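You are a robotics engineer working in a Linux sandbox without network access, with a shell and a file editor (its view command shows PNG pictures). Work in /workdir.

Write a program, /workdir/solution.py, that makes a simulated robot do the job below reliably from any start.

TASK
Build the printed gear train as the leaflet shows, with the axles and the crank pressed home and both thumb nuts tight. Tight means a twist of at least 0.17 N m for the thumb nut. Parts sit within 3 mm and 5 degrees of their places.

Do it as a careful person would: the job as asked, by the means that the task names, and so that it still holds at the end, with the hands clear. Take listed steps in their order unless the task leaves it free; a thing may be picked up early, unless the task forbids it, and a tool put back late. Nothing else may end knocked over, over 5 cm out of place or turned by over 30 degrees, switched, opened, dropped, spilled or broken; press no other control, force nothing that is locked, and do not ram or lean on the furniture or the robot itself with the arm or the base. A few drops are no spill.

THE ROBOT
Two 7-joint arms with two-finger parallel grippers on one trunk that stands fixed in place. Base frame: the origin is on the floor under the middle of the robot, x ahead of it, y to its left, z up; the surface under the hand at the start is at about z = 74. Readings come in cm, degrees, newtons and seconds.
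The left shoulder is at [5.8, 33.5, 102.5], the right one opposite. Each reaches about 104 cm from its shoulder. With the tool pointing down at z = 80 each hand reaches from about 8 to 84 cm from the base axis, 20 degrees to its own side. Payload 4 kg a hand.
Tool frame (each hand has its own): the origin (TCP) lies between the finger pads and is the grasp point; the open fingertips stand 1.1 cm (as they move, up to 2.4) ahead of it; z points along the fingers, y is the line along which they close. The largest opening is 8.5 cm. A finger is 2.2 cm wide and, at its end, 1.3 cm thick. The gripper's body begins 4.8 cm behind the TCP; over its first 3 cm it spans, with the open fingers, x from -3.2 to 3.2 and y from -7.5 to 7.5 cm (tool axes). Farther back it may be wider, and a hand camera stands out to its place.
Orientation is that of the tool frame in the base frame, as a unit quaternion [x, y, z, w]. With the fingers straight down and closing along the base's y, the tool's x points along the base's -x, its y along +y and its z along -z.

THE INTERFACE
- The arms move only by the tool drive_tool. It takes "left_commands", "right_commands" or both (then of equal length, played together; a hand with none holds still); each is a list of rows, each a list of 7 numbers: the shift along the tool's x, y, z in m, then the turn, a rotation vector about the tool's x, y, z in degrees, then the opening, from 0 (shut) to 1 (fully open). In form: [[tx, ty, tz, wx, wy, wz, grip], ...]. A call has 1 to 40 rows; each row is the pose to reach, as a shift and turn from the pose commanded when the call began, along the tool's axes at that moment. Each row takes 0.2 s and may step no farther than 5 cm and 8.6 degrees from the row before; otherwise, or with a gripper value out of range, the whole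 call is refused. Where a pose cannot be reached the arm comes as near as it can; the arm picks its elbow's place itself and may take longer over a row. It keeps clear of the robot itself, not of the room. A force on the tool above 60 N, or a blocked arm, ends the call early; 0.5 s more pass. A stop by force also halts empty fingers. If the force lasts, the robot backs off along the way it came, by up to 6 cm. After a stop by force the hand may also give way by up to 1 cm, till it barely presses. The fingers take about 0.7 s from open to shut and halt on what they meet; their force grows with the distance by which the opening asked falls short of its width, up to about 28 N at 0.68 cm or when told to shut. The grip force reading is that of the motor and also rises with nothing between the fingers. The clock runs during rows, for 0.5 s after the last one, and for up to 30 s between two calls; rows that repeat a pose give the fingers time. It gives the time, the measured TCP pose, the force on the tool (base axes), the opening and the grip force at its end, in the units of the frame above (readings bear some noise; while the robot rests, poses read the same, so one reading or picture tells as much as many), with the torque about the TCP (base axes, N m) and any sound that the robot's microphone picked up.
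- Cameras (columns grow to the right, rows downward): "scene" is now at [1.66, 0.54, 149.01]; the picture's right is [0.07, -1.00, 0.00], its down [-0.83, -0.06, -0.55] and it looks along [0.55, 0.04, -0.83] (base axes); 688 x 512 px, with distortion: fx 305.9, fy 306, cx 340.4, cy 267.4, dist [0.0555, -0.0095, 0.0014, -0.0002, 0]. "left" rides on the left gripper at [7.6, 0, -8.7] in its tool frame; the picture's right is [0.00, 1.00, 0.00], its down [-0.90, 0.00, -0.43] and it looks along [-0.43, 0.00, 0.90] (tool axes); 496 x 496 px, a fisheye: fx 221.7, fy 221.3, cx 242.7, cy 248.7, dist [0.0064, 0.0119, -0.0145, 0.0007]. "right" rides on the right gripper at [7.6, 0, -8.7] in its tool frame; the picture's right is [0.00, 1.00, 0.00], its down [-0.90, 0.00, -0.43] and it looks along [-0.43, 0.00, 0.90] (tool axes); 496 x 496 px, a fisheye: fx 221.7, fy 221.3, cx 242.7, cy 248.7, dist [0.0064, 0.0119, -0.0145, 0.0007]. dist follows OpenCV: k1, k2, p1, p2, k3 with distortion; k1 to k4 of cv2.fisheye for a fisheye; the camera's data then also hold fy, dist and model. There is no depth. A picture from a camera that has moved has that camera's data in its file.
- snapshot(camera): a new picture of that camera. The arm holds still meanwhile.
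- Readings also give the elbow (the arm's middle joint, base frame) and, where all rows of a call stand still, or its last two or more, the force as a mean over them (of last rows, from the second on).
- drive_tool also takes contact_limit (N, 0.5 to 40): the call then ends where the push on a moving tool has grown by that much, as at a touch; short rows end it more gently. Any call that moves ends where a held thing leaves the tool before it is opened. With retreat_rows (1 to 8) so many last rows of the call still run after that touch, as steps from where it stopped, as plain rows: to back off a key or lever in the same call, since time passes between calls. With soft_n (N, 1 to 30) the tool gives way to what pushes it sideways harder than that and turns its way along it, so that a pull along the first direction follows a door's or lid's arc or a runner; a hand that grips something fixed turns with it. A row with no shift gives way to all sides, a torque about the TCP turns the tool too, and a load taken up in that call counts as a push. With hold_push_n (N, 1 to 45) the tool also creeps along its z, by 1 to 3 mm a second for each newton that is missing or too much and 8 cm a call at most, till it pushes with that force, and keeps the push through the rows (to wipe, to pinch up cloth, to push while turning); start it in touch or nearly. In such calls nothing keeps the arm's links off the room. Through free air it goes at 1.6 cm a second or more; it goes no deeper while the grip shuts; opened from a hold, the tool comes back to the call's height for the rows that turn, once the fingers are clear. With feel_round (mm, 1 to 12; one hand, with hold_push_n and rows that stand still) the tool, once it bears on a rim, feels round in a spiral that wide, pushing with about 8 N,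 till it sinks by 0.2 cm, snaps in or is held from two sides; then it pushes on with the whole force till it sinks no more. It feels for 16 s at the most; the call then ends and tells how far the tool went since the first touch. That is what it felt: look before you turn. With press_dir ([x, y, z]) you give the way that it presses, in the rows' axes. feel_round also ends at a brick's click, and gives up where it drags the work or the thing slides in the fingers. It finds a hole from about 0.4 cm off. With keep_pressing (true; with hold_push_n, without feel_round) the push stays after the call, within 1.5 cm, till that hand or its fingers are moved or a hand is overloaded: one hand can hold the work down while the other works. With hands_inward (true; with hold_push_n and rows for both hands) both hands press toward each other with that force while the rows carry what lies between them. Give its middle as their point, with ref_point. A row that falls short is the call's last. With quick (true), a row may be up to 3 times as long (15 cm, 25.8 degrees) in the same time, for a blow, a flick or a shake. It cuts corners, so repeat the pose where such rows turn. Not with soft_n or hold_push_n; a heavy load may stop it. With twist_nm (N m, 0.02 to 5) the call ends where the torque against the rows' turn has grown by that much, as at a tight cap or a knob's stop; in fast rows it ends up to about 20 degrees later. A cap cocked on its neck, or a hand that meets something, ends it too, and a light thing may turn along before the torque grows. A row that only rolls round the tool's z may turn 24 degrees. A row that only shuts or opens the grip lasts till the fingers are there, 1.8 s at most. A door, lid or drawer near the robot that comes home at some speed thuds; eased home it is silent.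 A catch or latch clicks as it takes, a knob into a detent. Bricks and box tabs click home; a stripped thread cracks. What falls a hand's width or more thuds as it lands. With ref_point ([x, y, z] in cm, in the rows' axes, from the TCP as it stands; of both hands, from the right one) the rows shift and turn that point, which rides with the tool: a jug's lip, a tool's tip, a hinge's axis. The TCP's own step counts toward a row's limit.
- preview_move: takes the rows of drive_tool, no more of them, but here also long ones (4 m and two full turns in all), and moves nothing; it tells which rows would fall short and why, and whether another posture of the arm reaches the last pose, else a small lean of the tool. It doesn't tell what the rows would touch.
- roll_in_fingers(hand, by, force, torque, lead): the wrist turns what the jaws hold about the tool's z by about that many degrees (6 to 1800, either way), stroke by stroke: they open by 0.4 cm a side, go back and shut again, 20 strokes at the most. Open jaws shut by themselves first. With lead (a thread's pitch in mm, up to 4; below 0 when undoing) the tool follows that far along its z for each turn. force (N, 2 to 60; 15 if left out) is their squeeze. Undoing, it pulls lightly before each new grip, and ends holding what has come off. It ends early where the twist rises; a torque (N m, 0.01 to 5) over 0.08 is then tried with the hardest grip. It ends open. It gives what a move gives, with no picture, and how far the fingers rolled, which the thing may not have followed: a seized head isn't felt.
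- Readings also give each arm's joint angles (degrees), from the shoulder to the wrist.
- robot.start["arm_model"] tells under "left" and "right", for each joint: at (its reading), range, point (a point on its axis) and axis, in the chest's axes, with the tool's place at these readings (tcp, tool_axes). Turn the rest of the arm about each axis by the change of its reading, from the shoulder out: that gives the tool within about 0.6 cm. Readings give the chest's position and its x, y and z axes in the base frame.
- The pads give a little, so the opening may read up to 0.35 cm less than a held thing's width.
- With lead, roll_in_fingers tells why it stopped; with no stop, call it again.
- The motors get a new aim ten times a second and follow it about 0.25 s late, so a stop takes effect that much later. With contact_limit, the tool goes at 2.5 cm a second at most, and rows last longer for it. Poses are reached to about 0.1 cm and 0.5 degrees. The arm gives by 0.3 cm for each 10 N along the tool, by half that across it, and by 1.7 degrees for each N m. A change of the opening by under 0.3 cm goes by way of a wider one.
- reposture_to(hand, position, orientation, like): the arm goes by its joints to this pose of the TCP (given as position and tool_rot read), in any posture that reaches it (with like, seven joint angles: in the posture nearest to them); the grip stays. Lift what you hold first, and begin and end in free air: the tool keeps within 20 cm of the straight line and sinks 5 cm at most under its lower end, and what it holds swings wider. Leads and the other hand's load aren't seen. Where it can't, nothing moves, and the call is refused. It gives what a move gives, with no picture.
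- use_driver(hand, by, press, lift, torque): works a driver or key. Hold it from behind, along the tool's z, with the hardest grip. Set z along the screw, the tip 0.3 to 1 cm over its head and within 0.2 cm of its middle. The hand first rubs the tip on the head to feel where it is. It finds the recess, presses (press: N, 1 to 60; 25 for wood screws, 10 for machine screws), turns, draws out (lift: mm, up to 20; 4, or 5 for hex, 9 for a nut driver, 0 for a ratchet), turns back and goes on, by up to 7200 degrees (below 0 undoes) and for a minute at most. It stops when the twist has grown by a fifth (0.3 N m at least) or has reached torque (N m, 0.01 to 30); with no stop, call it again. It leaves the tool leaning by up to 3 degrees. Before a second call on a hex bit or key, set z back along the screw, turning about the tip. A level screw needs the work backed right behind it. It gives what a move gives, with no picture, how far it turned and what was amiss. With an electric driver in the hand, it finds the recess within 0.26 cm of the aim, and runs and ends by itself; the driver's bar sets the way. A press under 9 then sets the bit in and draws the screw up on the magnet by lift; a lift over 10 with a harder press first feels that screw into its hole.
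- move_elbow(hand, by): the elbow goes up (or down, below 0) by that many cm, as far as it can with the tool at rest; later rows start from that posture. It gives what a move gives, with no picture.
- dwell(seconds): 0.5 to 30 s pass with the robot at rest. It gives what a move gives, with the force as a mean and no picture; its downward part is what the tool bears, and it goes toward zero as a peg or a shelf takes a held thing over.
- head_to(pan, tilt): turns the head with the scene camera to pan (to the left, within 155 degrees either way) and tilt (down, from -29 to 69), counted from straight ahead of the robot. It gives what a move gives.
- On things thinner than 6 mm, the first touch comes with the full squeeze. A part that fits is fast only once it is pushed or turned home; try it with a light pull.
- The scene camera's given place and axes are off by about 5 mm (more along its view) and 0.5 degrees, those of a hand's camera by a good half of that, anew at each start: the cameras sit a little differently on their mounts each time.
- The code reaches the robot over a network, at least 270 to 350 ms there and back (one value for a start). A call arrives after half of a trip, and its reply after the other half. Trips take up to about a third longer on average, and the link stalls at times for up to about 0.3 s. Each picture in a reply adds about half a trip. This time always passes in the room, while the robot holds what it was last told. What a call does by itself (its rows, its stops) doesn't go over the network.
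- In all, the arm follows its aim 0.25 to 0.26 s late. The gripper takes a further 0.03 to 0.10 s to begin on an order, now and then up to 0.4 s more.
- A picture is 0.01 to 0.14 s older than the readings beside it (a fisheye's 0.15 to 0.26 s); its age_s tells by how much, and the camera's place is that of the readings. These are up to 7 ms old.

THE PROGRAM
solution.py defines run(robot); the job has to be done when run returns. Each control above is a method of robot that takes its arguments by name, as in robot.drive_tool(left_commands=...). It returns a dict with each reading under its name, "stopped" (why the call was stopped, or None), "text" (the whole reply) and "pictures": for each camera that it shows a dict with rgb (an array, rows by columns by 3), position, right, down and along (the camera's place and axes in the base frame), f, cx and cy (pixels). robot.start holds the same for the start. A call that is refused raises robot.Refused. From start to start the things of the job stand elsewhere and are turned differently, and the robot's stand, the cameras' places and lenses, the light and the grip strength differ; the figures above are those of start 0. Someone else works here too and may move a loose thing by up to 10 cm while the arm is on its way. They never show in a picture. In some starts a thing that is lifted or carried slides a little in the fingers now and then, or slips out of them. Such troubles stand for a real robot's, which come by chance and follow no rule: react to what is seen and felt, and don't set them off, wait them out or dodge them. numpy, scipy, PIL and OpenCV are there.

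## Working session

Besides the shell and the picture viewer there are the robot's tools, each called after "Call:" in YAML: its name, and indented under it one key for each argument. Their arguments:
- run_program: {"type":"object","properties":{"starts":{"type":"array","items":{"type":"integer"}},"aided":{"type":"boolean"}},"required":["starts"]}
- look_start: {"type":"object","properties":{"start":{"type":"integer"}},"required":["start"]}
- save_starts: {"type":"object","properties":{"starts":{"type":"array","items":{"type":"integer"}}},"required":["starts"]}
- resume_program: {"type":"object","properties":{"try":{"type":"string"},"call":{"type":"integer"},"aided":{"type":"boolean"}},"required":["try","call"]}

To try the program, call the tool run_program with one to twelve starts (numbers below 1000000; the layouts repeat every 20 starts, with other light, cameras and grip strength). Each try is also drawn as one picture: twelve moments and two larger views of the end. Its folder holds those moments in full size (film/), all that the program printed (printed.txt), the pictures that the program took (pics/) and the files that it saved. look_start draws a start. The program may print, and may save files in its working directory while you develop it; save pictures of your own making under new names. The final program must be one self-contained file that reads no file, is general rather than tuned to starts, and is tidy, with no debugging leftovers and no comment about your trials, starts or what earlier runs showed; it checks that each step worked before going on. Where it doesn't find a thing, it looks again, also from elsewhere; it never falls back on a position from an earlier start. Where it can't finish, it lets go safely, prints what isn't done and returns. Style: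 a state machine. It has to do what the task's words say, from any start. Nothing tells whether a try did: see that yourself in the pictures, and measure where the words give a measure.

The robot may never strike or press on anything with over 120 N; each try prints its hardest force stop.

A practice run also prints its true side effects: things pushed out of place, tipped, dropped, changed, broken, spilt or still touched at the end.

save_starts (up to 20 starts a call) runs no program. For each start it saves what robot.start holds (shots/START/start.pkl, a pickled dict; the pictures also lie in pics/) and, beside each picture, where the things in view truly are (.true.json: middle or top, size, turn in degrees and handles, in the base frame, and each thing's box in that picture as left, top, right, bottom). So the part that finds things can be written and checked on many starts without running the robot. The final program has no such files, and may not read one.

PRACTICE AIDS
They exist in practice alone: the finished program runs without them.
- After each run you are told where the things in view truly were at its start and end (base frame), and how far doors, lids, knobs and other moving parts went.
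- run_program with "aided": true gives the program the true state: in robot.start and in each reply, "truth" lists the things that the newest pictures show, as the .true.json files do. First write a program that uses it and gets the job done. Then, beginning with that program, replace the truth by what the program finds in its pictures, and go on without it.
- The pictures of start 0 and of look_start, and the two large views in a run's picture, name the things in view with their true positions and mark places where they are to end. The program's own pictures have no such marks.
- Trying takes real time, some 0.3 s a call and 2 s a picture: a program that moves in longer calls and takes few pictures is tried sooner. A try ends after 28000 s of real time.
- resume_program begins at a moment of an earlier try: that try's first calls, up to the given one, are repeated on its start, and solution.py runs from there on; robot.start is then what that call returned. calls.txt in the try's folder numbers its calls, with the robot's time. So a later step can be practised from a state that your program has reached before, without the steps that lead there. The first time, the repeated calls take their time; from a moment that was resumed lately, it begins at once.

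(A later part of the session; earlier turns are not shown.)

```bash
cd /workdir; cat src/30_fit.py
```

```text
HUES = {"red": (-25, 13, 0.33), "orange": (15, 29.3, 0.4), "yellow": (41, 75, 0.42),
        "green": (85, 150, 0.27), "blue": (195, 238, 0.3), "purple": (245, 295, 0.27)}
X, Y, Z, ROLL, PITCH, YAW = np.eye(6)


def paint(colours, name):
    """How surely each pixel has the named colour, from 0 to 1."""
    hue, saturation, value = np.moveaxis(cv2.cvtColor(np.maximum(colours, 0), cv2.COLOR_RGB2HSV), -1, 0)
    if name == "black":
        lit = float(np.clip(np.percentile(value, 70), 0.65, 1.0))
        return np.clip((0.66 - value / lit) / 0.2, 0, 1) * (saturation * value < np.where(hue < 60, 0.2, 0.11))
    low, high, edge = HUES[name]
    not_wood = np.clip(4 * orangeness(colours) - 1.6, 0, 1) if name == "orange" else 1
    return np.clip(saturation / edge - 0.5, 0, 1) * ((hue - low) % 360 < high - low) * (value > 0.12) * not_wood


def blurred(image, sigma):
    return cv2.GaussianBlur(image, (0, 0), sigma)


def disc(size):
    return cv2.getStructuringElement(cv2.MORPH_ELLIPSE, (size, size))


def shifted(image, by):
    return cv2.warpAffine(image, np.column_stack([np.eye(2), by]), image.shape[1::-1])


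class Patch:
    """The piece of a picture around a part, for comparing the part's outline with a model's."""

    FINE = 4

    def __init__(self, view, colour, points, margin):
        self.view = view
        pixel = view.pixel_size(points.mean(0))
        uv, pad = view.project(points), margin / pixel + 3
        limit = view.valid.shape[::-1]
        self.corner = np.clip(uv.min(0) - pad, 0, np.subtract(limit, 2)).astype(int)
        end = np.clip(uv.max(0) + pad, self.corner + 2, limit).astype(int)
        window = np.s_[self.corner[1]:end[1], self.corner[0]:end[0]]
        self.valid = view.valid[window].astype(np.float32)
        self.seen = paint(view.balanced(window), colour).astype(np.float32) * self.valid
        contours = cv2.findContours((self.seen > 0.5).astype(np.uint8), cv2.RETR_EXTERNAL, cv2.CHAIN_APPROX_SIMPLE)[0]
        filled = cv2.drawContours(np.zeros(self.seen.shape, np.uint8), contours, -1, 1, -1)
        self.seen = np.maximum(self.seen, cv2.erode(filled, np.ones((3, 3), np.uint8)))
        self.blobs = cv2.connectedComponents(filled)[1]
        self.band = disc(2 * int(0.6 / pixel + 0.5) + 1)

    def draw(self, solids, pose):
        rows, columns = self.seen.shape
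        canvas = np.zeros((rows * self.FINE, columns * self.FINE), np.uint8)
        for solid in solids:
            uv = ((self.view.project(pose(solid)) - self.corner + 0.5) * self.FINE - 0.5) * 16
            cv2.fillConvexPoly(canvas, cv2.convexHull(np.round(uv).astype(np.int32)), 255, cv2.LINE_8, 4)
        return cv2.resize(canvas, (columns, rows), interpolation=cv2.INTER_AREA) * self.valid / 255

    def overlap(self, solids, pose):
        """Intersection over union of the model's outline and, close around it, the blobs that it touches."""
        model = self.draw(solids, pose) > 0.5
        seen = np.isin(self.blobs, np.setdiff1d(self.blobs[model], [0])) & (cv2.dilate(model * np.uint8(1), self.band) > 0)
        return float((model & seen).sum() / max((model | seen).sum(), 1))


def fit_outline(views, part, pose, freedoms, spread=None, reach=0.6):
    """Moves a part's model along the given freedoms till its outline matches the pictures.

    Returns the pose and the overlap in each view."""
    freedoms = np.array(freedoms, float)
    patches = [Patch(view, part.colour, pose(part.points), reach + 0.6) for view in views]
    pixel = np.mean([view.pixel_size(pose(part.middle)) for view in views])
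    units = np.where(np.abs(freedoms[:, :3]).any(1), pixel, np.degrees(pixel / part.radius))
    stiffness = (units / spread) ** 2 * 0.6 if spread is not None else np.zeros(len(units))
    x = np.zeros(len(units))

    def placed(values):
        return pose.nudged((values * units) @ freedoms, part.middle)

    def misfit(values, sigma):
        model = placed(values)
        return np.concatenate([blurred(p.draw(part.painted, model) - p.seen, sigma).ravel() for p in patches])

    sigma = max(1.0, 0.6 * reach / pixel)
    while True:
        for _ in range(3):
            error, probe = misfit(x, sigma), 0.5 * sigma
            slopes = np.array([misfit(x + probe * e, sigma) - misfit(x - probe * e, sigma)
                               for e in np.eye(len(x))]) / (2 * probe)
            normal = slopes @ slopes.T
            normal += np.diag(stiffness + 0.002 * normal.trace() / len(x) + 1e-6)
            step = np.clip(np.linalg.solve(normal, -slopes @ error - stiffness * x), -2 * sigma, 2 * sigma)
            x += step
            if np.abs(step).max() < 0.08 * sigma:
                break
        if sigma <= 1.0:
            return placed(x), [p.overlap(part.painted, placed(x)) for p in patches]
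        sigma = max(1.0, sigma / 2)


class Rim:
    """Points on the edges of a flat face, with normals that point into the face."""

    def __init__(self, length, width, z, holes):
        along, across = np.linspace(-0.47, 0.47, 36), np.linspace(-0.4, 0.4, 10)
        points, normals = [], []
        for s in (1, -1):
            points += [np.column_stack([along * length, 0 * along + s * width / 2, 0 * along + z]),
                       np.column_stack([0 * across + s * length / 2, across * width, 0 * across + z])]
            normals += [np.tile([0, -s, 0], (36, 1)), np.tile([-s, 0, 0], (10, 1))]
        self.outer = 92
        for x, radius in holes:
            points.append(circle(radius, z, x, 18))
            normals.append(circle(1.0, 0, 0, 18))
        self.points, self.normals = np.vstack(points), np.vstack(normals).astype(float)

    def measure(self, view, pose, shade, reach):
        """Where the picture shows these edges: which ones, their pixels and their normals in the picture."""
        points, normals = pose(self.points), pose.r.apply(self.normals)
        uv = view.project(points)
        tangent = view.project(points + 0.01 * np.cross(normals, pose.axis)) - uv
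        n = tangent[:, ::-1] * [-1, 1] / np.linalg.norm(tangent, axis=1)[:, None]
        n *= np.sign(((view.project(points + 0.01 * normals) - uv) * n).sum(1))[:, None]
        span = max(1.5, reach / view.pixel_size(pose.p)) + 2
        offsets = np.arange(-span, span + 0.01, 0.25)
        profiles = shade(view.sample(uv[:, None] + offsets[:, None] * n[:, None]))
        rise, offsets = gaussian_filter1d(profiles, 2.5, axis=1, order=1)[:, 7:-7] * 4, offsets[7:-7]
        peak = np.clip(rise.argmax(1), 1, len(offsets) - 2)
        before, top, after = (rise[np.arange(len(peak)), peak + d] for d in (-1, 0, 1))
        shift = offsets[peak] + 0.125 * (before - after) / np.minimum(before - 2 * top + after, -1e-6)
        sharp = ((view.origin - points) * normals).sum(1) > 0
        sharp[self.outer:] |= shade is brightness
        good = (top > before) & (top > after) & (top > 0.045) & sharp & view.sees(points)
        return good, (uv + shift[:, None] * n)[good], n[good]

    def misfit(self, view, pose, measured):
        good, uv, n = measured
        return ((view.project(pose(self.points[good])) - uv) * n).sum(1)

    def fit(self, views, pose, shade, freedoms, reaches, spread=3.0):
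        """Returns the pose that matches the edges and how many edge points agree with it."""
        freedoms, x = np.array(freedoms, float), np.zeros(len(freedoms))
        for reach in reaches:
            found = [self.measure(view, pose.nudged(x @ freedoms), shade, reach) for view in views]

            def residuals(values):
                moved = pose.nudged(values @ freedoms)
                return np.concatenate([self.misfit(v, moved, m) for v, m in zip(views, found)] + [0.3 * values / spread])

            result = least_squares(residuals, x, loss="cauchy", f_scale=max(0.3, 2 * reach), max_nfev=15)
            x = result.x
        return pose.nudged(x @ freedoms), int((np.abs(result.fun[:-len(x)]) < 0.6).sum())


def brightness(colours):
    return colours.mean(-1)


def orangeness(colours):
    return 1.6 * (colours[..., 0] - colours[..., 1])


def warmth(colours):
    """Tells orange from wood and from shadow, even where its red is clipped."""
    return colours @ np.float32([1.2, -0.36, -0.48])


def bridge_paint(colours):
    return np.clip(2 * warmth(colours) - 1, 0, 1)


def whiteness(colours):
    return np.clip(colours.min(-1) - 0.55, 0, 0.75)


def oddness(colours):
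    """1 where a picture shows something other than the bare table."""
    smooth = blurred(colours, 1.0)
    value = smooth.max(-1)
    slope = np.hypot(*np.gradient(np.log(value + 0.05)))
    return (value - smooth.min(-1) > 0.25 * value) | (value < 0.5) | (slope > 0.03)


def calibrate(hands, views, rim, base):
    """Finds how the cameras really sit on the hands from views of the base from all round.

    Returns the base's pose and the share of edge points that agree with it."""
    x = np.concatenate([hand.mount for hand in hands] + [np.zeros(4)])
    spread = np.array(([0.4] * 3 + [0.5] * 3) * len(hands) + [3.0, 3.0, 0.15, 5.0])
    terms = [np.hstack([np.eye(3)[:, :2]] + [view.tool.r.as_matrix() * (view.hand is hand) for hand in hands])
             for view in views]
    offsets = np.concatenate([view.given[0] - view.tool(CAMERA_IN_TOOL) for view in views])
    bias = np.linalg.solve(sum(t.T @ t for t in terms) + 0.05 * np.eye(terms[0].shape[1]), np.vstack(terms).T @ offsets)
    for hand in hands:
        hand.bias = at(bias, 0)

    def settle(values):
        for view in views:
            view.remount(values[6 * hands.index(view.hand):][:6])
        return base.nudged(values[-4:] @ np.array([X, Y, Z, YAW]))

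    for reach in (1.0, 0.6, 0.35, 0.2, 0.12):
        pose = settle(x)
        found = [rim.measure(view, pose, brightness, reach) for view in views]

        def residuals(values):
            moved = settle(values)
            return np.concatenate([rim.misfit(v, moved, m) for v, m in zip(views, found)] + [0.3 * values / spread])

        result = least_squares(residuals, x, loss="cauchy", f_scale=max(0.3, 2 * reach), max_nfev=15)
        x = result.x
    for i, hand in enumerate(hands):
        hand.mount = x[6 * i:][:6]
    return settle(x), float(np.mean(np.abs(result.fun[:-len(x)]) < 0.6))


class Grid:
    """Square cells on a level above the table, for top views and for heights."""

    def __init__(self, cell, low, high):
        self.cell, self.low = cell, np.array(low, float)
        self.xy = np.stack(np.meshgrid(*(np.arange(a, b, cell) for a, b in zip(low, high)), indexing="ij"), -1)
        self.shape = self.xy.shape[:2]

    def level(self, z):
        return np.dstack([self.xy, np.full(self.shape, z)])

    def index(self, points):
        cells = np.round((np.asarray(points)[..., :2] - self.low) / self.cell).astype(int)
        return tuple(np.clip(cells[..., i], 0, self.shape[i] - 1) for i in (0, 1))

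    def footprint(self, points):
        mask = np.zeros(self.shape, np.uint8)
        corners = np.round((points[:, :2] - self.low)[:, ::-1] / self.cell * 16).astype(np.int32)
        return cv2.fillConvexPoly(mask, cv2.convexHull(corners), 1, cv2.LINE_8, 4) > 0

    def raised(self, heights, solids):
        """Raises the heights to those of the solids that stand over the cells."""
        for solid in solids:
            cells = self.footprint(solid)
            heights[cells] = np.maximum(heights[cells], solid[:, 2].max() - TABLE)
        return heights

    def top_view(self, views, z, shade):
        """A shade of the level z seen from above, each cell taken from the nearest camera that sees it."""
        points = self.level(z)
        image, nearest = np.zeros(self.shape, np.float32), np.full(self.shape, np.inf)
        for view in views:
            distance = np.where(view.sees(points), np.linalg.norm(points - view.origin, axis=-1), np.inf)
            better = distance < nearest
            image[better] = view.sample(view.project(points), shade(view.balanced()).astype(np.float32))[better]
            nearest[better] = distance[better]
        return image

    def spots(self, image, radius):
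        """The places where the image has a spot of about this radius."""
        size = radius / self.cell
        response = blurred(image, 0.6 * size) - blurred(image, 1.3 * size)
        window = np.ones((2 * int(1.5 * size) + 1,) * 2, np.uint8)
        return self.xy[(response == cv2.dilate(response, window)) & (response > 0.17)]

    def find_bar(self, image, length, width, within=True, front_only=False):
        """How much the best bright bar of this size with its middle in the given cells stands out, its place and its yaw."""
        half = int((length / 2 + 2) / self.cell)
        u, v = np.mgrid[-half:half + 1, -half:half + 1] * self.cell
        best = (-1.0, None, 0.0)

        def attempt(yaw):
            c, s = np.cos(np.radians(yaw)), np.sin(np.radians(yaw))
            outside = np.maximum(np.abs(c * u + s * v) - length / 2, np.abs(c * v - s * u) - width / 2)
            outside[(c * v - s * u > 0) & front_only] = np.inf
            inner, ring = (outside < 0) & (outside > -1.2), (outside > 0) & (outside < 0.9)
            kernel = (inner / inner.sum() - ring / ring.sum()).astype(np.float32)
            score = cv2.filter2D(image, -1, kernel, borderType=cv2.BORDER_CONSTANT) * within
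            return float(score.max()), self.xy.reshape(-1, 2)[score.argmax()], yaw

        for yaws in (np.arange(-180, 0, 4.0), np.arange(-3, 3.1, 1.0)):
            best = max((attempt(best[2] + yaw) for yaw in yaws), key=lambda found: found[0])
        return best


def axle_tops(views, centre, reach, least=0.59):
    """The bright, dark-rimmed end faces of axles at the height of centre and within reach of it, nearest first,
    each with its contrast."""
    grid = Grid(0.04, centre[:2] - reach - 0.6, centre[:2] + reach + 0.6)
    points, total, count = grid.level(centre[2]), 0.0, 0.0
    u, v = np.mgrid[-12:13, -12:13] * grid.cell
    r, sector = np.hypot(u, v), np.floor(np.arctan2(u, v) * 3 / np.pi) % 6
    masks = [r < 0.27] + [(r > 0.32) & (r < 0.42) & (sector == i) for i in range(6)]
    for view in views:
        image, seen = view.sample(view.project(points)).min(-1), view.sees(points)
        means = np.array([cv2.filter2D(image, -1, (mask / mask.sum()).astype(np.float32)) for mask in masks])
        contrast = means[0] - 0.5 * (means[1:].mean(0) + means[1:].max(0))
        total, count = total + seen * np.tanh(contrast / 0.25), count + seen
    score, distance = total / np.maximum(count, 0.7 * len(views)), np.linalg.norm(points - centre, axis=-1)
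    peaks = (score == cv2.dilate(score, np.ones((21, 21), np.uint8))) & (score > least) & (distance < reach)
    return sorted(zip(points[peaks], score[peaks]), key=lambda top: np.linalg.norm(top[0] - centre))


class Shafts:
    """What pictures show of a steel axle that lies near a point: a bright streak, two edges and a glint at its raised end."""

    LENGTH = 5.8
    ALONG = np.array([-0.2, -0.1, *np.linspace(0.05, 0.95, 9), 1.1, 1.2])
    WEIGHTS = np.where((ALONG > 0) & (ALONG < 1), 1 / 9, -0.15)

    def __init__(self, views, point):
        self.views, self.sharp = views, [self.evidence(view, 1 / view.pixel_size(point)) for view in views]
        self.rough = [np.array([cv2.dilate(image, np.ones((3, 3), np.uint8)) for image in maps]) for maps in self.sharp]

    @staticmethod
    def evidence(view, unit):
        """For each of twelve directions, how well a shaft fits each pixel, and last how well a glint does."""
        colours, maps = np.sqrt(blurred(view.balanced(), 0.6)), []
        grey = np.clip(2.7 - 10 * np.ptp(colours, axis=-1) / colours.max(-1).clip(0.1), 0, 1) * view.valid
        for angle in np.arange(12) * np.pi / 12:
            axes = unit * np.array([[np.cos(angle), -np.sin(angle)], [np.sin(angle), np.cos(angle)]])
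            smooth = sum(shifted(colours, axes @ [along, 0]) for along in np.linspace(-0.3, 0.3, 5)) / 5
            a, b, middle, d, e = (shifted(smooth, axes @ [0, across]) for across in np.linspace(-0.55, 0.55, 5))
            streak = (middle - np.maximum(b, d)).min(-1)
            edges = np.minimum(np.abs(a - b).max(-1), np.abs(e - d).max(-1))
            maps.append(grey * (np.clip(streak / 0.12, 0, 1) + np.clip(edges / 0.07, 0, 1)))
        around = np.max([shifted(colours[..., 2], unit * offset[:2]) for offset in circle(0.33, count=12)], axis=0)
        glint = cv2.dilate(grey * np.clip((colours[..., 2] - around) / 0.06, 0, 1), np.ones((3, 3), np.uint8))
        return np.array(maps + [glint], np.float32)

    def score(self, evidence, feet, tips, glint=0.4):
        """About 1 or more where there is an axle between these ends."""
        total, count, leaning = 0.0, 0.0, np.clip((tips - feet)[:, 2] / 2, 0, 1)
        for view, maps in zip(self.views, evidence):
            start = view.project(feet)
            span = view.project(tips) - start
            pixels = np.round(start[:, None] + self.ALONG[:, None] * span[:, None])
            u, v = np.clip(pixels, 0, np.subtract(view.valid.shape[::-1], 1)).astype(int).T
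            direction = np.round(np.arctan2(span[:, 1], span[:, 0]) * 12 / np.pi).astype(int) % 12
            weight = np.clip(np.linalg.norm(span, axis=1) / 40, 0, 1) ** 2
            total += weight * (self.WEIGHTS @ maps[direction, v, u] + glint * leaning * maps[-1, v[-3], u[-3]])
            count += weight * view.valid[v[2:-2], u[2:-2]].mean(0)
        return total / np.maximum(count + 0.5, 0.6 * len(self.views))

    def refined(self, foot, tip):
        """The best score near these ends, and the ends that have it."""
        ends, random = np.array([foot, tip]), np.random.default_rng(0)
        for spread in (0.3, 0.3, 0.2, 0.2, 0.12, 0.12, 0.08, 0.05):
            trials = ends + random.normal(0, spread, (400, 2, 3))
            halves = trials - trials.mean(1, keepdims=True)
            trials += halves * (0.5 * self.LENGTH / np.linalg.norm(halves, axis=-1, keepdims=True) - 1)
            scores = self.score(self.sharp, trials[:, 0], trials[:, 1], glint=0.0)
            ends = trials[np.argsort(-scores)[:16]].mean(0)
        return float(self.score(self.sharp, ends[:1], ends[1:])[0]), ends

    def search(self, feet):
        """Scores and ends of the likeliest axles that have their lower end at one of these points."""
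        starts, found = [], []
        for slope, count in ((0, 48), (12, 48), (24, 44), (38, 36), (55, 24)):
            for yaw in np.arange(count) * 360 / count:
                tips = feet + Rot.from_euler("ZY", [yaw, -slope], degrees=True).apply([self.LENGTH, 0, 0])
                scores = self.score(self.rough, feet, tips)
                starts += [(scores[i], feet[i], tips[i]) for i in np.argsort(-scores)[:3]]
        starts.sort(key=lambda start: -start[0])
        while starts and len(found) < 20:
            _, foot, tip = starts[0]
            found.append(self.refined(foot, tip))
            starts = [start for start in starts if np.abs([start[1] - foot, start[2] - tip]).max() > 0.9]
        return found
```

```bash
cd /workdir; cat src/40_bench.py
```

```text
def slab(x0, x1, y0, y1, height):
    return box((x0, y0, 0), (x1, y1, height), (7, 2, 2))


class Bench:
    """What is known of the things on the table."""

    BASE = [slab(-13.7, 13.7, -4.2, 4.2, 1.0), slab(-13.2, 13.2, -3.0, 3.0, PLATE),
            *(rod(0.3, 0, STUD_TOP, x) for x in STUD_X)]
    RACK = [slab(-16.7, 16.7, -7.5, 1.9, 0.5), slab(-14.8, 3.2, -6.3, -3.9, 1.5),
            *(rod(radius, 0, 1.9, x) - [0, 5, 0] for x, radius in ((5.0, 0.3), (9.0, 0.3), (13.3, 0.7)))]
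    RACK_HOLES = [(x, -5.1, 0.5) for x in (-13.0, -9.4, -5.8, -2.2, 1.4)]
    BASE_RIM = Rim(26.4, 6.0, PLATE, [(x, 0.39) for x in AXLE_X])
    RACK_RIM = Rim(33.4, 9.4, 0.5, [])
    BRIDGE_RIM = Rim(26.2, 2.2, 0.8, [(AXLE_X[0], 0.74), *((x, 0.43) for x in AXLE_X[1:]), *((x, 0.34) for x in STUD_X)])
    LEAFLET_RIM = Rim(42.5, 29.7, 0.0, [])
    LEAFLET_FACE = Pose((0, -1, 0), Rot.from_euler("x", 61, degrees=True)) * Pose((0, 14.85, 0))
    LEAFLET = [box((x, y - 1.3, 1.8 * y), (x + 7.2, y - 0.1, 1.8 * (y + 1.2)))
               for x in np.arange(-21.6, 21, 7.2) for y in np.arange(0, 14, 1.2)]
    LEANS = {"spacer": [(90, 0)], "pillar": [(90, 0)], "nut": [(90, 0)], "pinion": [(98, 0)],
             "gear": [(180, 0), (141, 0), (90, 0)], "crank": [(28, 0), (90, 82), (90, -82), (153, 180)]}

    def __init__(self):
        self.parts = parts_in_order()
        self.grid = Grid(0.3, (12.0, -63.0), (90.0, 63.0))
        self.base = self.rack = None
        self.leaflet, self.dismissed = [], []
        self.clutter = np.zeros(self.grid.shape, np.float32)
        self.bare = np.zeros(self.grid.shape, bool)

    def of_kind(self, kind):
        return [part for part in self.parts if part.kind == kind]

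    def due(self):
        """The part that the leaflet's next step fits, or None when all are fitted."""
        return next((part for part in self.parts if not part.fitted), None)

    def where(self, part):
        return self.base * part.seat if part.fitted or part.entered else part.pose

    def solids(self, *but):
        """All known things but these parts, as convex solids in the base frame."""
        things = [(self.base, self.BASE), (self.rack, self.RACK)]
        things += [(self.where(part), part.solids) for part in self.parts if part not in but]
        return [pose(solid) for pose, solids in things if pose is not None for solid in solids]

    def assembly(self):
        return [self.where(part)(solid) for part in self.parts if part.fitted for solid in part.solids]

    def find_base(self, views):
        """Looks for the white plate, or the bridge on it: anywhere at first, later only where it can have been pushed to."""
        bridge = self.of_kind("bridge")[0]
        within = self.base is None or np.linalg.norm(self.grid.xy - self.base.p[:2], axis=-1) < 12
        level, shade, width = (bridge.seat.p[2] + 0.8, bridge_paint, 2.2) if bridge.fitted else (PLATE, whiteness, 6.0)
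        score, xy, yaw = self.grid.find_bar(self.grid.top_view(views, TABLE + level, shade), 26.3, width, within)
        if score < (0.2 if self.base is None else 0.08):
            raise Lost("the base is not in view")
        ends = [Pose(at(xy, TABLE), spin(yaw + turn)) for turn in (0, 180)]
        if self.base is None:
            red = self.grid.top_view(views, TABLE + PLATE, lambda colours: paint(colours, "red"))
            mark = box((-8.5, -2.8, 0), (-6.5, -1.2, 0), 7)
            return max(ends, key=lambda pose: red[self.grid.index(pose(mark))].sum())
        return min(ends, key=lambda pose: abs(wrap(pose.yaw - self.base.yaw)))

    def follow_base(self, views, guesses=()):
        """Measures anew where the base stands, for it slides easily: by the bridge once that is on, else by its plate."""
        bridge = self.of_kind("bridge")[0]
        marks = [(self.BRIDGE_RIM, orangeness, bridge.seat, [])] * bridge.fitted
        for rim, shade, seat, hiding in marks + [(self.BASE_RIM, brightness, Pose((0, 0, 0)), self.assembly())]:
            showing = [view.without(hiding) for view in views]
            pose, agreeing = rim.fit(showing, self.base * seat, shade, [X, Y, YAW], (0.25, 0.12, 0.1), [0.06, 0.06, 0.2])
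            for guess in (self.base, *guesses):
                moved, count = rim.fit(showing, guess * seat, shade, [X, Y, YAW], (1.0, 0.6, 0.3, 0.15, 0.1), [0.5, 0.5, 2.0])
                if count > 1.25 * agreeing + 5:
                    pose, agreeing = moved, count
            if agreeing >= 10:
                self.base = pose * seat.inverse()
                return
        raise Lost("the base is not where it was")

    def find_loose(self, views):
        """Finds the parts that are not fitted yet, and what else is on the table."""
        loose = [part for part in self.parts if not part.fitted and not part.entered]
        bridge = self.of_kind("bridge")[0]
        if bridge in loose:
            bridge.pose = self.find_bridge(views)
        self.follow_rack(views)
        for axle, hole in zip(self.of_kind("axle"), self.RACK_HOLES):
            if axle in loose and not axle.handled:
                axle.pose = Pose(self.rack(hole))
        self.search([part for part in loose if part.kind in self.LEANS or part.kind == "axle" and part.handled], views)
        for kind in ("pillar", "nut"):
            self.share([part for part in loose if part.kind == kind and not part.handled])
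        self.map_clutter(views)

    def follow_rack(self, views):
        """The rack is first found by the bridge that lies on it, and later by its own edges."""
        bridge, middle = self.of_kind("bridge")[0], Pose((0, -2.8, 0))
        if self.rack is None and bridge.pose is None:
            raise Lost("the rack is not in view")
        if self.rack is None:
            self.rack = Pose(at(bridge.pose.p, TABLE), spin(bridge.pose.yaw))
            return
        near = nearest_views(views, self.rack.p, 6)
        pose, agreeing = self.RACK_RIM.fit(near, self.rack * middle, orangeness, [X, Y, YAW], (2.0, 1.2, 0.6, 0.3, 0.15))
        if agreeing > 80:
            self.rack = pose * middle.inverse()

    def share(self, twins):
        """Of parts that are alike, each goes to the seat nearer to it."""
        def length(poses):
            return sum(np.sum((pose.p - self.base(twin.seat.p)) ** 2) for twin, pose in zip(twins, poses))

        if all(twin.pose for twin in twins):
            for twin, pose in zip(twins, min(permutations([twin.pose for twin in twins]), key=length)):
                twin.pose = pose

    def find_bridge(self, views):
        """The bridge lies on its rack, unless it has fallen."""
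        bridge, found = self.of_kind("bridge")[0], []
        for height in (1.5, 0.0, 4.0, 7.0) if bridge.handled else (1.5,):
            score, xy, yaw = self.grid.find_bar(self.grid.top_view(views, TABLE + height + 0.8, bridge_paint), 26.2, 2.2)
            found.append((score, Pose(at(xy, TABLE + height), spin(yaw))))
        score, pose = max(found, key=lambda bar: bar[0])
        return self.measure_bridge(nearest_views(views, pose.p, 6), pose) if score > 0.2 else None

    def measure_bridge(self, views, pose):
        """The bridge's pose, with the big hole at its proper end."""
        bridge, freedoms = self.of_kind("bridge")[0], [X, Y, Z, YAW]
        if bridge.handled:
            freedoms += [ROLL, PITCH]
            pose = fit_outline(views, bridge, pose, [X, Y, Z, YAW, np.r_[0, 0, 0, pose.r.apply([0, 1, 0])]], reach=2.0)[0]
        pose, agreeing = self.BRIDGE_RIM.fit(views, pose, warmth, freedoms, (0.8, 0.4, 0.2, 0.1), 3.0 + 7 * bridge.handled)
        if agreeing < 30:
            raise Lost("the bridge is not where it was")
        ends, hole = [pose, pose * Pose((0, 0, 0), spin(180))], circle(0.58, 0.8, AXLE_X[0])[None]

        def redness(end):
            return np.mean([view.sample(view.project(end(hole)))[..., 0] for view in views if view.sees(end(hole)).all()] or [1.0])

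        return min(ends, key=redness)

    def in_hand(self, part, view, held):
        """How the part sits in the fingers, in which it may have slid."""
        if part.kind == "axle":
            return held
        x, y, z = view.tool.r.as_matrix().T
        if part.kind == "bridge":
            freedoms = [np.r_[x, 0, 0, 0], np.r_[y, 0, 0, 0], np.r_[0, 0, 0, y], np.r_[0, 0, 0, z]]
            return view.tool.inverse() * self.BRIDGE_RIM.fit([view], view.tool * held, orangeness, freedoms, (0.5, 0.25, 0.1), 1.0)[0]
        pose, overlaps = fit_outline([view], part, view.tool * held, [np.r_[x, 0, 0, 0]], reach=0.3)
        seen = view.tool.inverse() * pose
        return seen if overlaps[0] > 0.7 and np.linalg.norm(seen.p - held.p) > 0.15 else held

    def is_seated(self, part, view):
        """Whether the picture shows the part on its post and down on its seat."""
        seat = self.base * part.seat
        if part.kind == "bridge":
            pose, agreeing = self.BRIDGE_RIM.fit([view], seat, orangeness, [X, Y, Z, YAW], (0.6, 0.3, 0.1))
            self.last_check = (pose.p[2] - seat.p[2], agreeing)
            return agreeing > 20 and abs(pose.p[2] - seat.p[2]) < 0.3
        posts = [self.base(rod(0.4, part.seat.p[2] + part.height, AXLE_TOP, x)) for x in AXLE_X]
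        view = view.without(posts[1:] if part.entry == AXLE_TOP and part.kind != "pinion" else [])
        fits = [fit_outline([view], part, Pose(seat.p + UP * lift, seat.r), [Z], reach=0.4) for lift in (0, 1.5, 3.5)]
        pose, overlaps = max(fits, key=lambda fit: fit[1][0] - 0.02 * abs(fit[0].p[2] - seat.p[2]))
        self.last_check = (pose.p[2] - seat.p[2], overlaps[0])
        least, slack = (0.35, 1.6) if part.kind == "spacer" else (0.55, 0.5)
        return overlaps[0] > least and -max(slack, 0.9) < pose.p[2] - seat.p[2] < slack

    def unhidden(self, part, views, point):
        """The views without the fitted things that stand before this point or look like the part."""
        fitted = [other for other in self.parts if other.fitted]
        posts = [(x, STUD_TOP) for x in STUD_X] + [(other.seat.p[0], AXLE_TOP) for other in fitted if other.kind == "axle"]
        things = [(self.base(rod(0.3, z - 0.6, z, x)), "steel") for x, top in posts for z in np.arange(top, PLATE, -0.6)]
        things += [(self.where(other)(solid), other.colour) for other in fitted if other.kind != "axle" for solid in other.solids]
        return [view.without([solid for solid, colour in things if colour == part.colour
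                              or np.linalg.norm(solid.mean(0) - view.origin) < np.linalg.norm(point - view.origin) - 1.1])
                for view in views]

    def examine(self, part, views, point):
        """Like match, but next to a known thing the part may also rest on it and lean in any way."""
        def fitted(pose, freedoms, reach=0.5):
            pose, overlaps = fit_outline(views, part, pose, freedoms, reach=reach)
            return pose, float(np.mean(overlaps))

        views, support = self.unhidden(part, views, point), self.support(part)
        resting, overlap = self.match(part, views, point)
        if not support[self.grid.footprint(point + circle(part.radius))].any():
            return resting, overlap
        point = fitted(Pose(point - part.middle), [X, Y, Z], 1.5)[0](part.middle)
        starts = [Pose(point - turn.apply(part.middle), turn) for turn in all_turns(part)]
        patches = [Patch(view, part.colour, point + box(-np.ones(3), np.ones(3)) * part.radius, 0.5) for view in views]
        starts.sort(key=lambda pose: -sum(patch.overlap(part.painted, pose) for patch in patches))
        fits = [fitted(pose, [X, Y, Z, ROLL, PITCH, YAW], 0.7) for pose in [resting] + starts[:3 if part.round else 8]]
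        free, best = max(fits, key=lambda fit: fit[1])
        free = self.right_way_up(part, views, free)
        if free.tilt < 12:
            upright = fitted(Pose(free.p, spin(free.yaw)), [X, Y, Z] + [YAW] * (not part.round), 0.3)
            free, best = upright if upright[1] > best - 0.02 else (free, best)
        points = free(part.points)
        lowest = points[:, 2].min() - TABLE
        borne = lowest > -0.45 and (points[:, 2] - TABLE - support[self.grid.index(points)]).min() < 0.6
        flat = self.grid.footprint(resting(part.points))
        possible = (self.heights(part)[flat] > 0).mean() < 0.3 and (part.reversible or resting.axis @ free.axis > -0.5)
        if not borne or (possible and overlap > best - 0.03 + 0.1 * min(lowest, 0)):
            return resting, overlap
        return Pose(free.p - 0.5 * min(lowest, 0) * UP, free.r), best

    @staticmethod
    def right_way_up(part, views, pose):
        """Settles what the outline leaves open. A gear's upper side bears a pointer or a small wheel; the other is plain."""
        if part.kind != "gear":
            return pose * Pose(2 * part.middle, OVER) if part.reversible and pose.tilt > 90 else pose
        rings, vote = np.array([circle(radius, 0.4, 0, 60) for radius in (1.15, 1.4, 1.65)]), 0.0
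        for view in views:
            toward = view.origin - pose.p
            front = pose.axis @ toward / np.linalg.norm(toward)
            points = pose(rings + 0.4 * np.sign(front) * UP)
            shades = brightness(view.sample(view.project(points)))[view.sees(points)]
            if len(shades) > 90:
                low, middle, high = np.percentile(shades, [3, 50, 97])
                vote += front * abs(front) * np.clip((high - low) / middle - 0.35, -0.2, 0.2)
        return pose if vote >= 0 else pose * Pose(0.8 * UP, OVER)

    def match(self, part, views, xy, reach=0.8):
        """The resting pose near xy that explains the pictures best, and how well."""
        def fitted(rotations, freedoms):
            poses = [part.resting(xy, rotation) for rotation in rotations]
            if len(poses) > 1:
                patches = [Patch(view, part.colour, np.vstack([pose(part.points) for pose in poses]), 0.5) for view in views]
                poses.sort(key=lambda pose: -sum(patch.overlap(part.painted, pose) for patch in patches))
            fits = [fit_outline(views, part, pose, freedoms, reach=reach) for pose in poses[:2]]
            return max(((pose, float(np.mean(overlaps))) for pose, overlaps in fits), key=lambda fit: fit[1])

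        turns = [spin(yaw) for yaw in range(0, 360, 30)]
        best = fitted(turns[:1], [X, Y]) if part.round else fitted(turns, [X, Y, YAW])
        xy = best[0](part.middle)
        for lean in self.LEANS[part.kind] if 0.25 < best[1] < 0.88 else []:
            other = fitted([turn * Rot.from_euler("YZ", lean, degrees=True) for turn in turns], [X, Y, YAW])
            best = other if other[1] > best[1] + 0.04 else best
        return best

    def search(self, parts, views):
        """Gives each of the parts the blob of its colour that matches it best, or no pose at all."""
        found, matches = {}, []
        table = blurred((self.grid.top_view(views, TABLE, brightness) > 0.5).astype(np.float32), 7) > 0.3
        for part in parts:
            shape = (part.kind, part.colour, part.handled)
            if shape not in found:
                found[shape] = self.candidates(part, views)
            matches += [(score - self.doubt(part, pose(part.middle)), part, pose) for pose, score in found[shape]
                        if score > 0.48 and table[self.grid.index(pose(part.middle))]]
        for part in parts:
            part.pose = None
        for score, part, pose in sorted(matches, key=lambda match: -match[0]):
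            taken = [self.where(other)(other.middle) for other in self.parts
                     if other.colour == part.colour and other.pose and not other.fitted]
            if part.pose is None and all(np.linalg.norm((pose(part.middle) - point)[:2]) > 1.3 for point in taken):
                part.pose, part.score = pose, score

    def candidates(self, part, views):
        """Poses and overlaps for the blobs of a part's colour. One that has been handled may have fallen onto something."""
        grid, found = self.grid, []
        if part.kind == "axle":
            wide = part.pose is None or any(kind == "axle" for kind, _ in self.dismissed)
            offsets = [0] + list(circle(14, count=4)) * wide
            return [match for offset in offsets for match in self.stray_axles(part, views, part.trail[0] + offset, 11)]
        alike = [self.where(other)(solid) for other in self.parts if other.fitted and other.colour == part.colour for solid in other.solids]
        views = [view.without(alike) for view in views]
        paints = [paint(view.balanced(), part.colour) for view in views]
        support = self.support(part)
        for height in (0.6, 2.4, 4.2, 6.0, 7.5) if part.handled else (0.6,):
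            level = grid.level(TABLE + height)
            seen = [view.sees(level) for view in views]
            votes = sum(view.sample(view.project(level), image) * s for view, image, s in zip(views, paints, seen))
            for xy in grid.spots((votes / np.maximum(sum(seen), 1)).astype(np.float32), max(1.0, float(part.points[0, 0]))):
                point = at(xy, TABLE + height)
                showing = nearest_views(views, point, 4 if part.handled else 3)
                if showing and (height < 1 or support[grid.index(point)] > height - 2.5):
                    near = part.handled and (part.pose is None or np.linalg.norm(xy - part.trail[0][:2]) < 15)
                    found += [self.examine(part, showing, point)] if near else [self.match(part, showing, point)] * (height < 1)
        return found

    def stray_axles(self, part, views, point, reach):
        """Poses and scores for an axle that has fallen near this point: it may lie, lean or stand."""
        def floor(points):
            return TABLE + heights[self.grid.index(points)]

        def on_floor(feet):
            return np.abs(floor(feet[..., None, :] + circle(0.5, count=8)) - feet[..., None, 2]).min(-1) < 0.1

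        others = [self.where(other)(other.points) for other in self.of_kind("axle") if other is not part and self.where(other)]
        posts = others + [self.base(rod(0.3, PLATE, STUD_TOP, x)) for x in STUD_X]
        views = [view.without(posts) for view in nearest_views(views, point, 8)]
        if not views:
            return []
        heights, holes, shafts, found = self.heights(part), self.rack(self.RACK_HOLES), Shafts(views, point), []
        xy = Grid(0.35, point[:2] - reach, point[:2] + reach).xy.reshape(-1, 2)
        for score, ends in shafts.search(np.column_stack([xy, floor(xy) + 0.4])):
            line = np.linspace(*sorted(ends, key=lambda end: end[2]), 25)
            lowest, run = floor(line) + 0.4, np.linalg.norm((line - line[0])[:, :2], axis=1) + 1e-6
            under = np.where(lowest < line[:, 2] + 0.25, lowest, TABLE + 0.4)
            start = under[1:3].min() if under[1:3].min() > line[0, 2] - 0.6 else line[0, 2] - 0.1
            resting = np.column_stack([line[:, :2], start + run * max(0.0, ((under - start) / run)[10:].max())])
            propped = abs(resting[-1, 2] - line[-1, 2]) < 1.4 and abs(resting[12, 2] - line[12, 2]) < 0.6
            if (line[:, 2] - lowest).min() < 0.7 and (line[:, 2] - lowest)[2:-2].min() > -0.6:
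                foot, tip = (resting if propped else line)[[0, -1]]
                found.append((Pose(foot, swing(UP, tip - foot)), score / (1.4 if propped else 2)))
        for level in TABLE + np.array([0.0, 0.5, 1.0, 1.5, PLATE]):
            for top, contrast in axle_tops(views, at(point, level + part.height), reach, 0.3):
                foot = at(top, level)
                if on_floor(foot) or np.linalg.norm(holes - foot, axis=1).min() < 0.45:
                    found.append((Pose(foot), 1.2 * contrast))
            feet = Grid(0.2, point[:2] - reach, point[:2] + reach).level(level).reshape(-1, 3)
            scores = shafts.score(shafts.sharp, feet, feet + part.height * UP) * on_floor(feet)
            found.append((Pose(feet[scores.argmax()]), scores.max() / 1.2))
        return found

    def doubt(self, part, point):
        """What speaks against a thing at this point being the part: its distance, and earlier closer looks."""
        dismissals = sum(kind == part.kind and np.linalg.norm(place[:2] - point[:2]) < 1.5 for kind, place in self.dismissed)
        distance = np.linalg.norm(point - self.base.p)
        return 0.002 * distance + 0.01 * max(0.0, distance - 45) + 0.2 * dismissals

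    def odd_cells(self, views, known):
        """The cells in which the pictures show neither bare table nor one of the known solids."""
        odd = self.grid.top_view([view.without(known) for view in views], TABLE + 0.3, oddness) > 0.5
        odd = cv2.morphologyEx(odd.astype(np.uint8), cv2.MORPH_OPEN, np.ones((2, 2), np.uint8))
        return cv2.morphologyEx(odd, cv2.MORPH_CLOSE, disc(11))

    def find_leaflet(self, views):
        """The leaflet stands behind the rack and leans back. It is found by its lower edge; returns its solids."""
        behind = (np.abs(self.grid.xy - self.rack.p[:2] - [13, 0]) < [10, 30]).all(-1)
        odd = self.odd_cells(views, self.solids()).astype(np.float32)
        score, xy, yaw = self.grid.find_bar(odd, 42.6, 3.0, behind, front_only=True)
        if score < 0.4:
            return []
        face = Pose(at(xy, TABLE), spin(yaw)) * self.LEAFLET_FACE
        face = self.LEAFLET_RIM.fit(views, face, brightness, [X, Y, YAW], (3.0, 2.0, 1.2, 0.6, 0.3), 10.0)[0]
        return [(face * self.LEAFLET_FACE.inverse())(solid) for solid in self.LEAFLET]

    def map_clutter(self, views):
        """Whatever is neither bare table nor a known thing is taken to be the higher the wider it is."""
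        self.leaflet = self.leaflet or self.find_leaflet(views)
        odd = self.odd_cells(views, self.solids() + self.leaflet)
        pieces = cv2.connectedComponents(odd)[1]
        floor = np.isin(pieces, pieces[0]) & (odd > 0) & (self.grid.xy[..., 0] < self.base.p[0])
        width = cv2.distanceTransform(odd, cv2.DIST_L2, 3) * self.grid.cell
        self.clutter = np.where((odd > 0) & ~floor, np.maximum(1.5, 2.2 * width), 0).astype(np.float32)
        for part in self.parts:
            if part.pose is not None and not part.fitted and part.kind != "bridge":
                own = self.grid.footprint(part.pose(part.points)).astype(np.uint8)
                self.clutter[cv2.dilate(own, disc(11)) > 0] = 0
        self.bare = odd == 0

    def support(self, part):
        """How high the known things stand that the part could rest on, at or close to each cell."""
        return cv2.dilate(self.heights(part), np.ones((7, 7), np.uint8))

    def heights(self, *but):
        """How high the base, the rack and all but these parts stand above each cell of the table."""
        return self.grid.raised(np.zeros(self.grid.shape, np.float32), self.solids(*but))


def all_turns(part):
    """Orientations spread over all the ways in which a part can lie."""
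    rings = [(0, 1), (30, 6), (60, 10), (90, 12)] + [(120, 10), (150, 6), (180, 1)] * (not part.reversible)
    return [Rot.from_euler("ZYZ", [360 * i / count, tilt, roll], degrees=True)
            for tilt, count in rings for i in range(count) for roll in ([0] if part.round else range(0, 360, 45))]


def nearest_views(views, point, count=3):
    """The views that show a point from nearest and most steeply."""
    showing = [view for view in views if view.sees(point + box((-2, -2, 0), (2, 2, 3))).all()]
    return sorted(showing, key=lambda view: np.linalg.norm((view.origin - point) * [1, 1, 0.4]))[:count]
```

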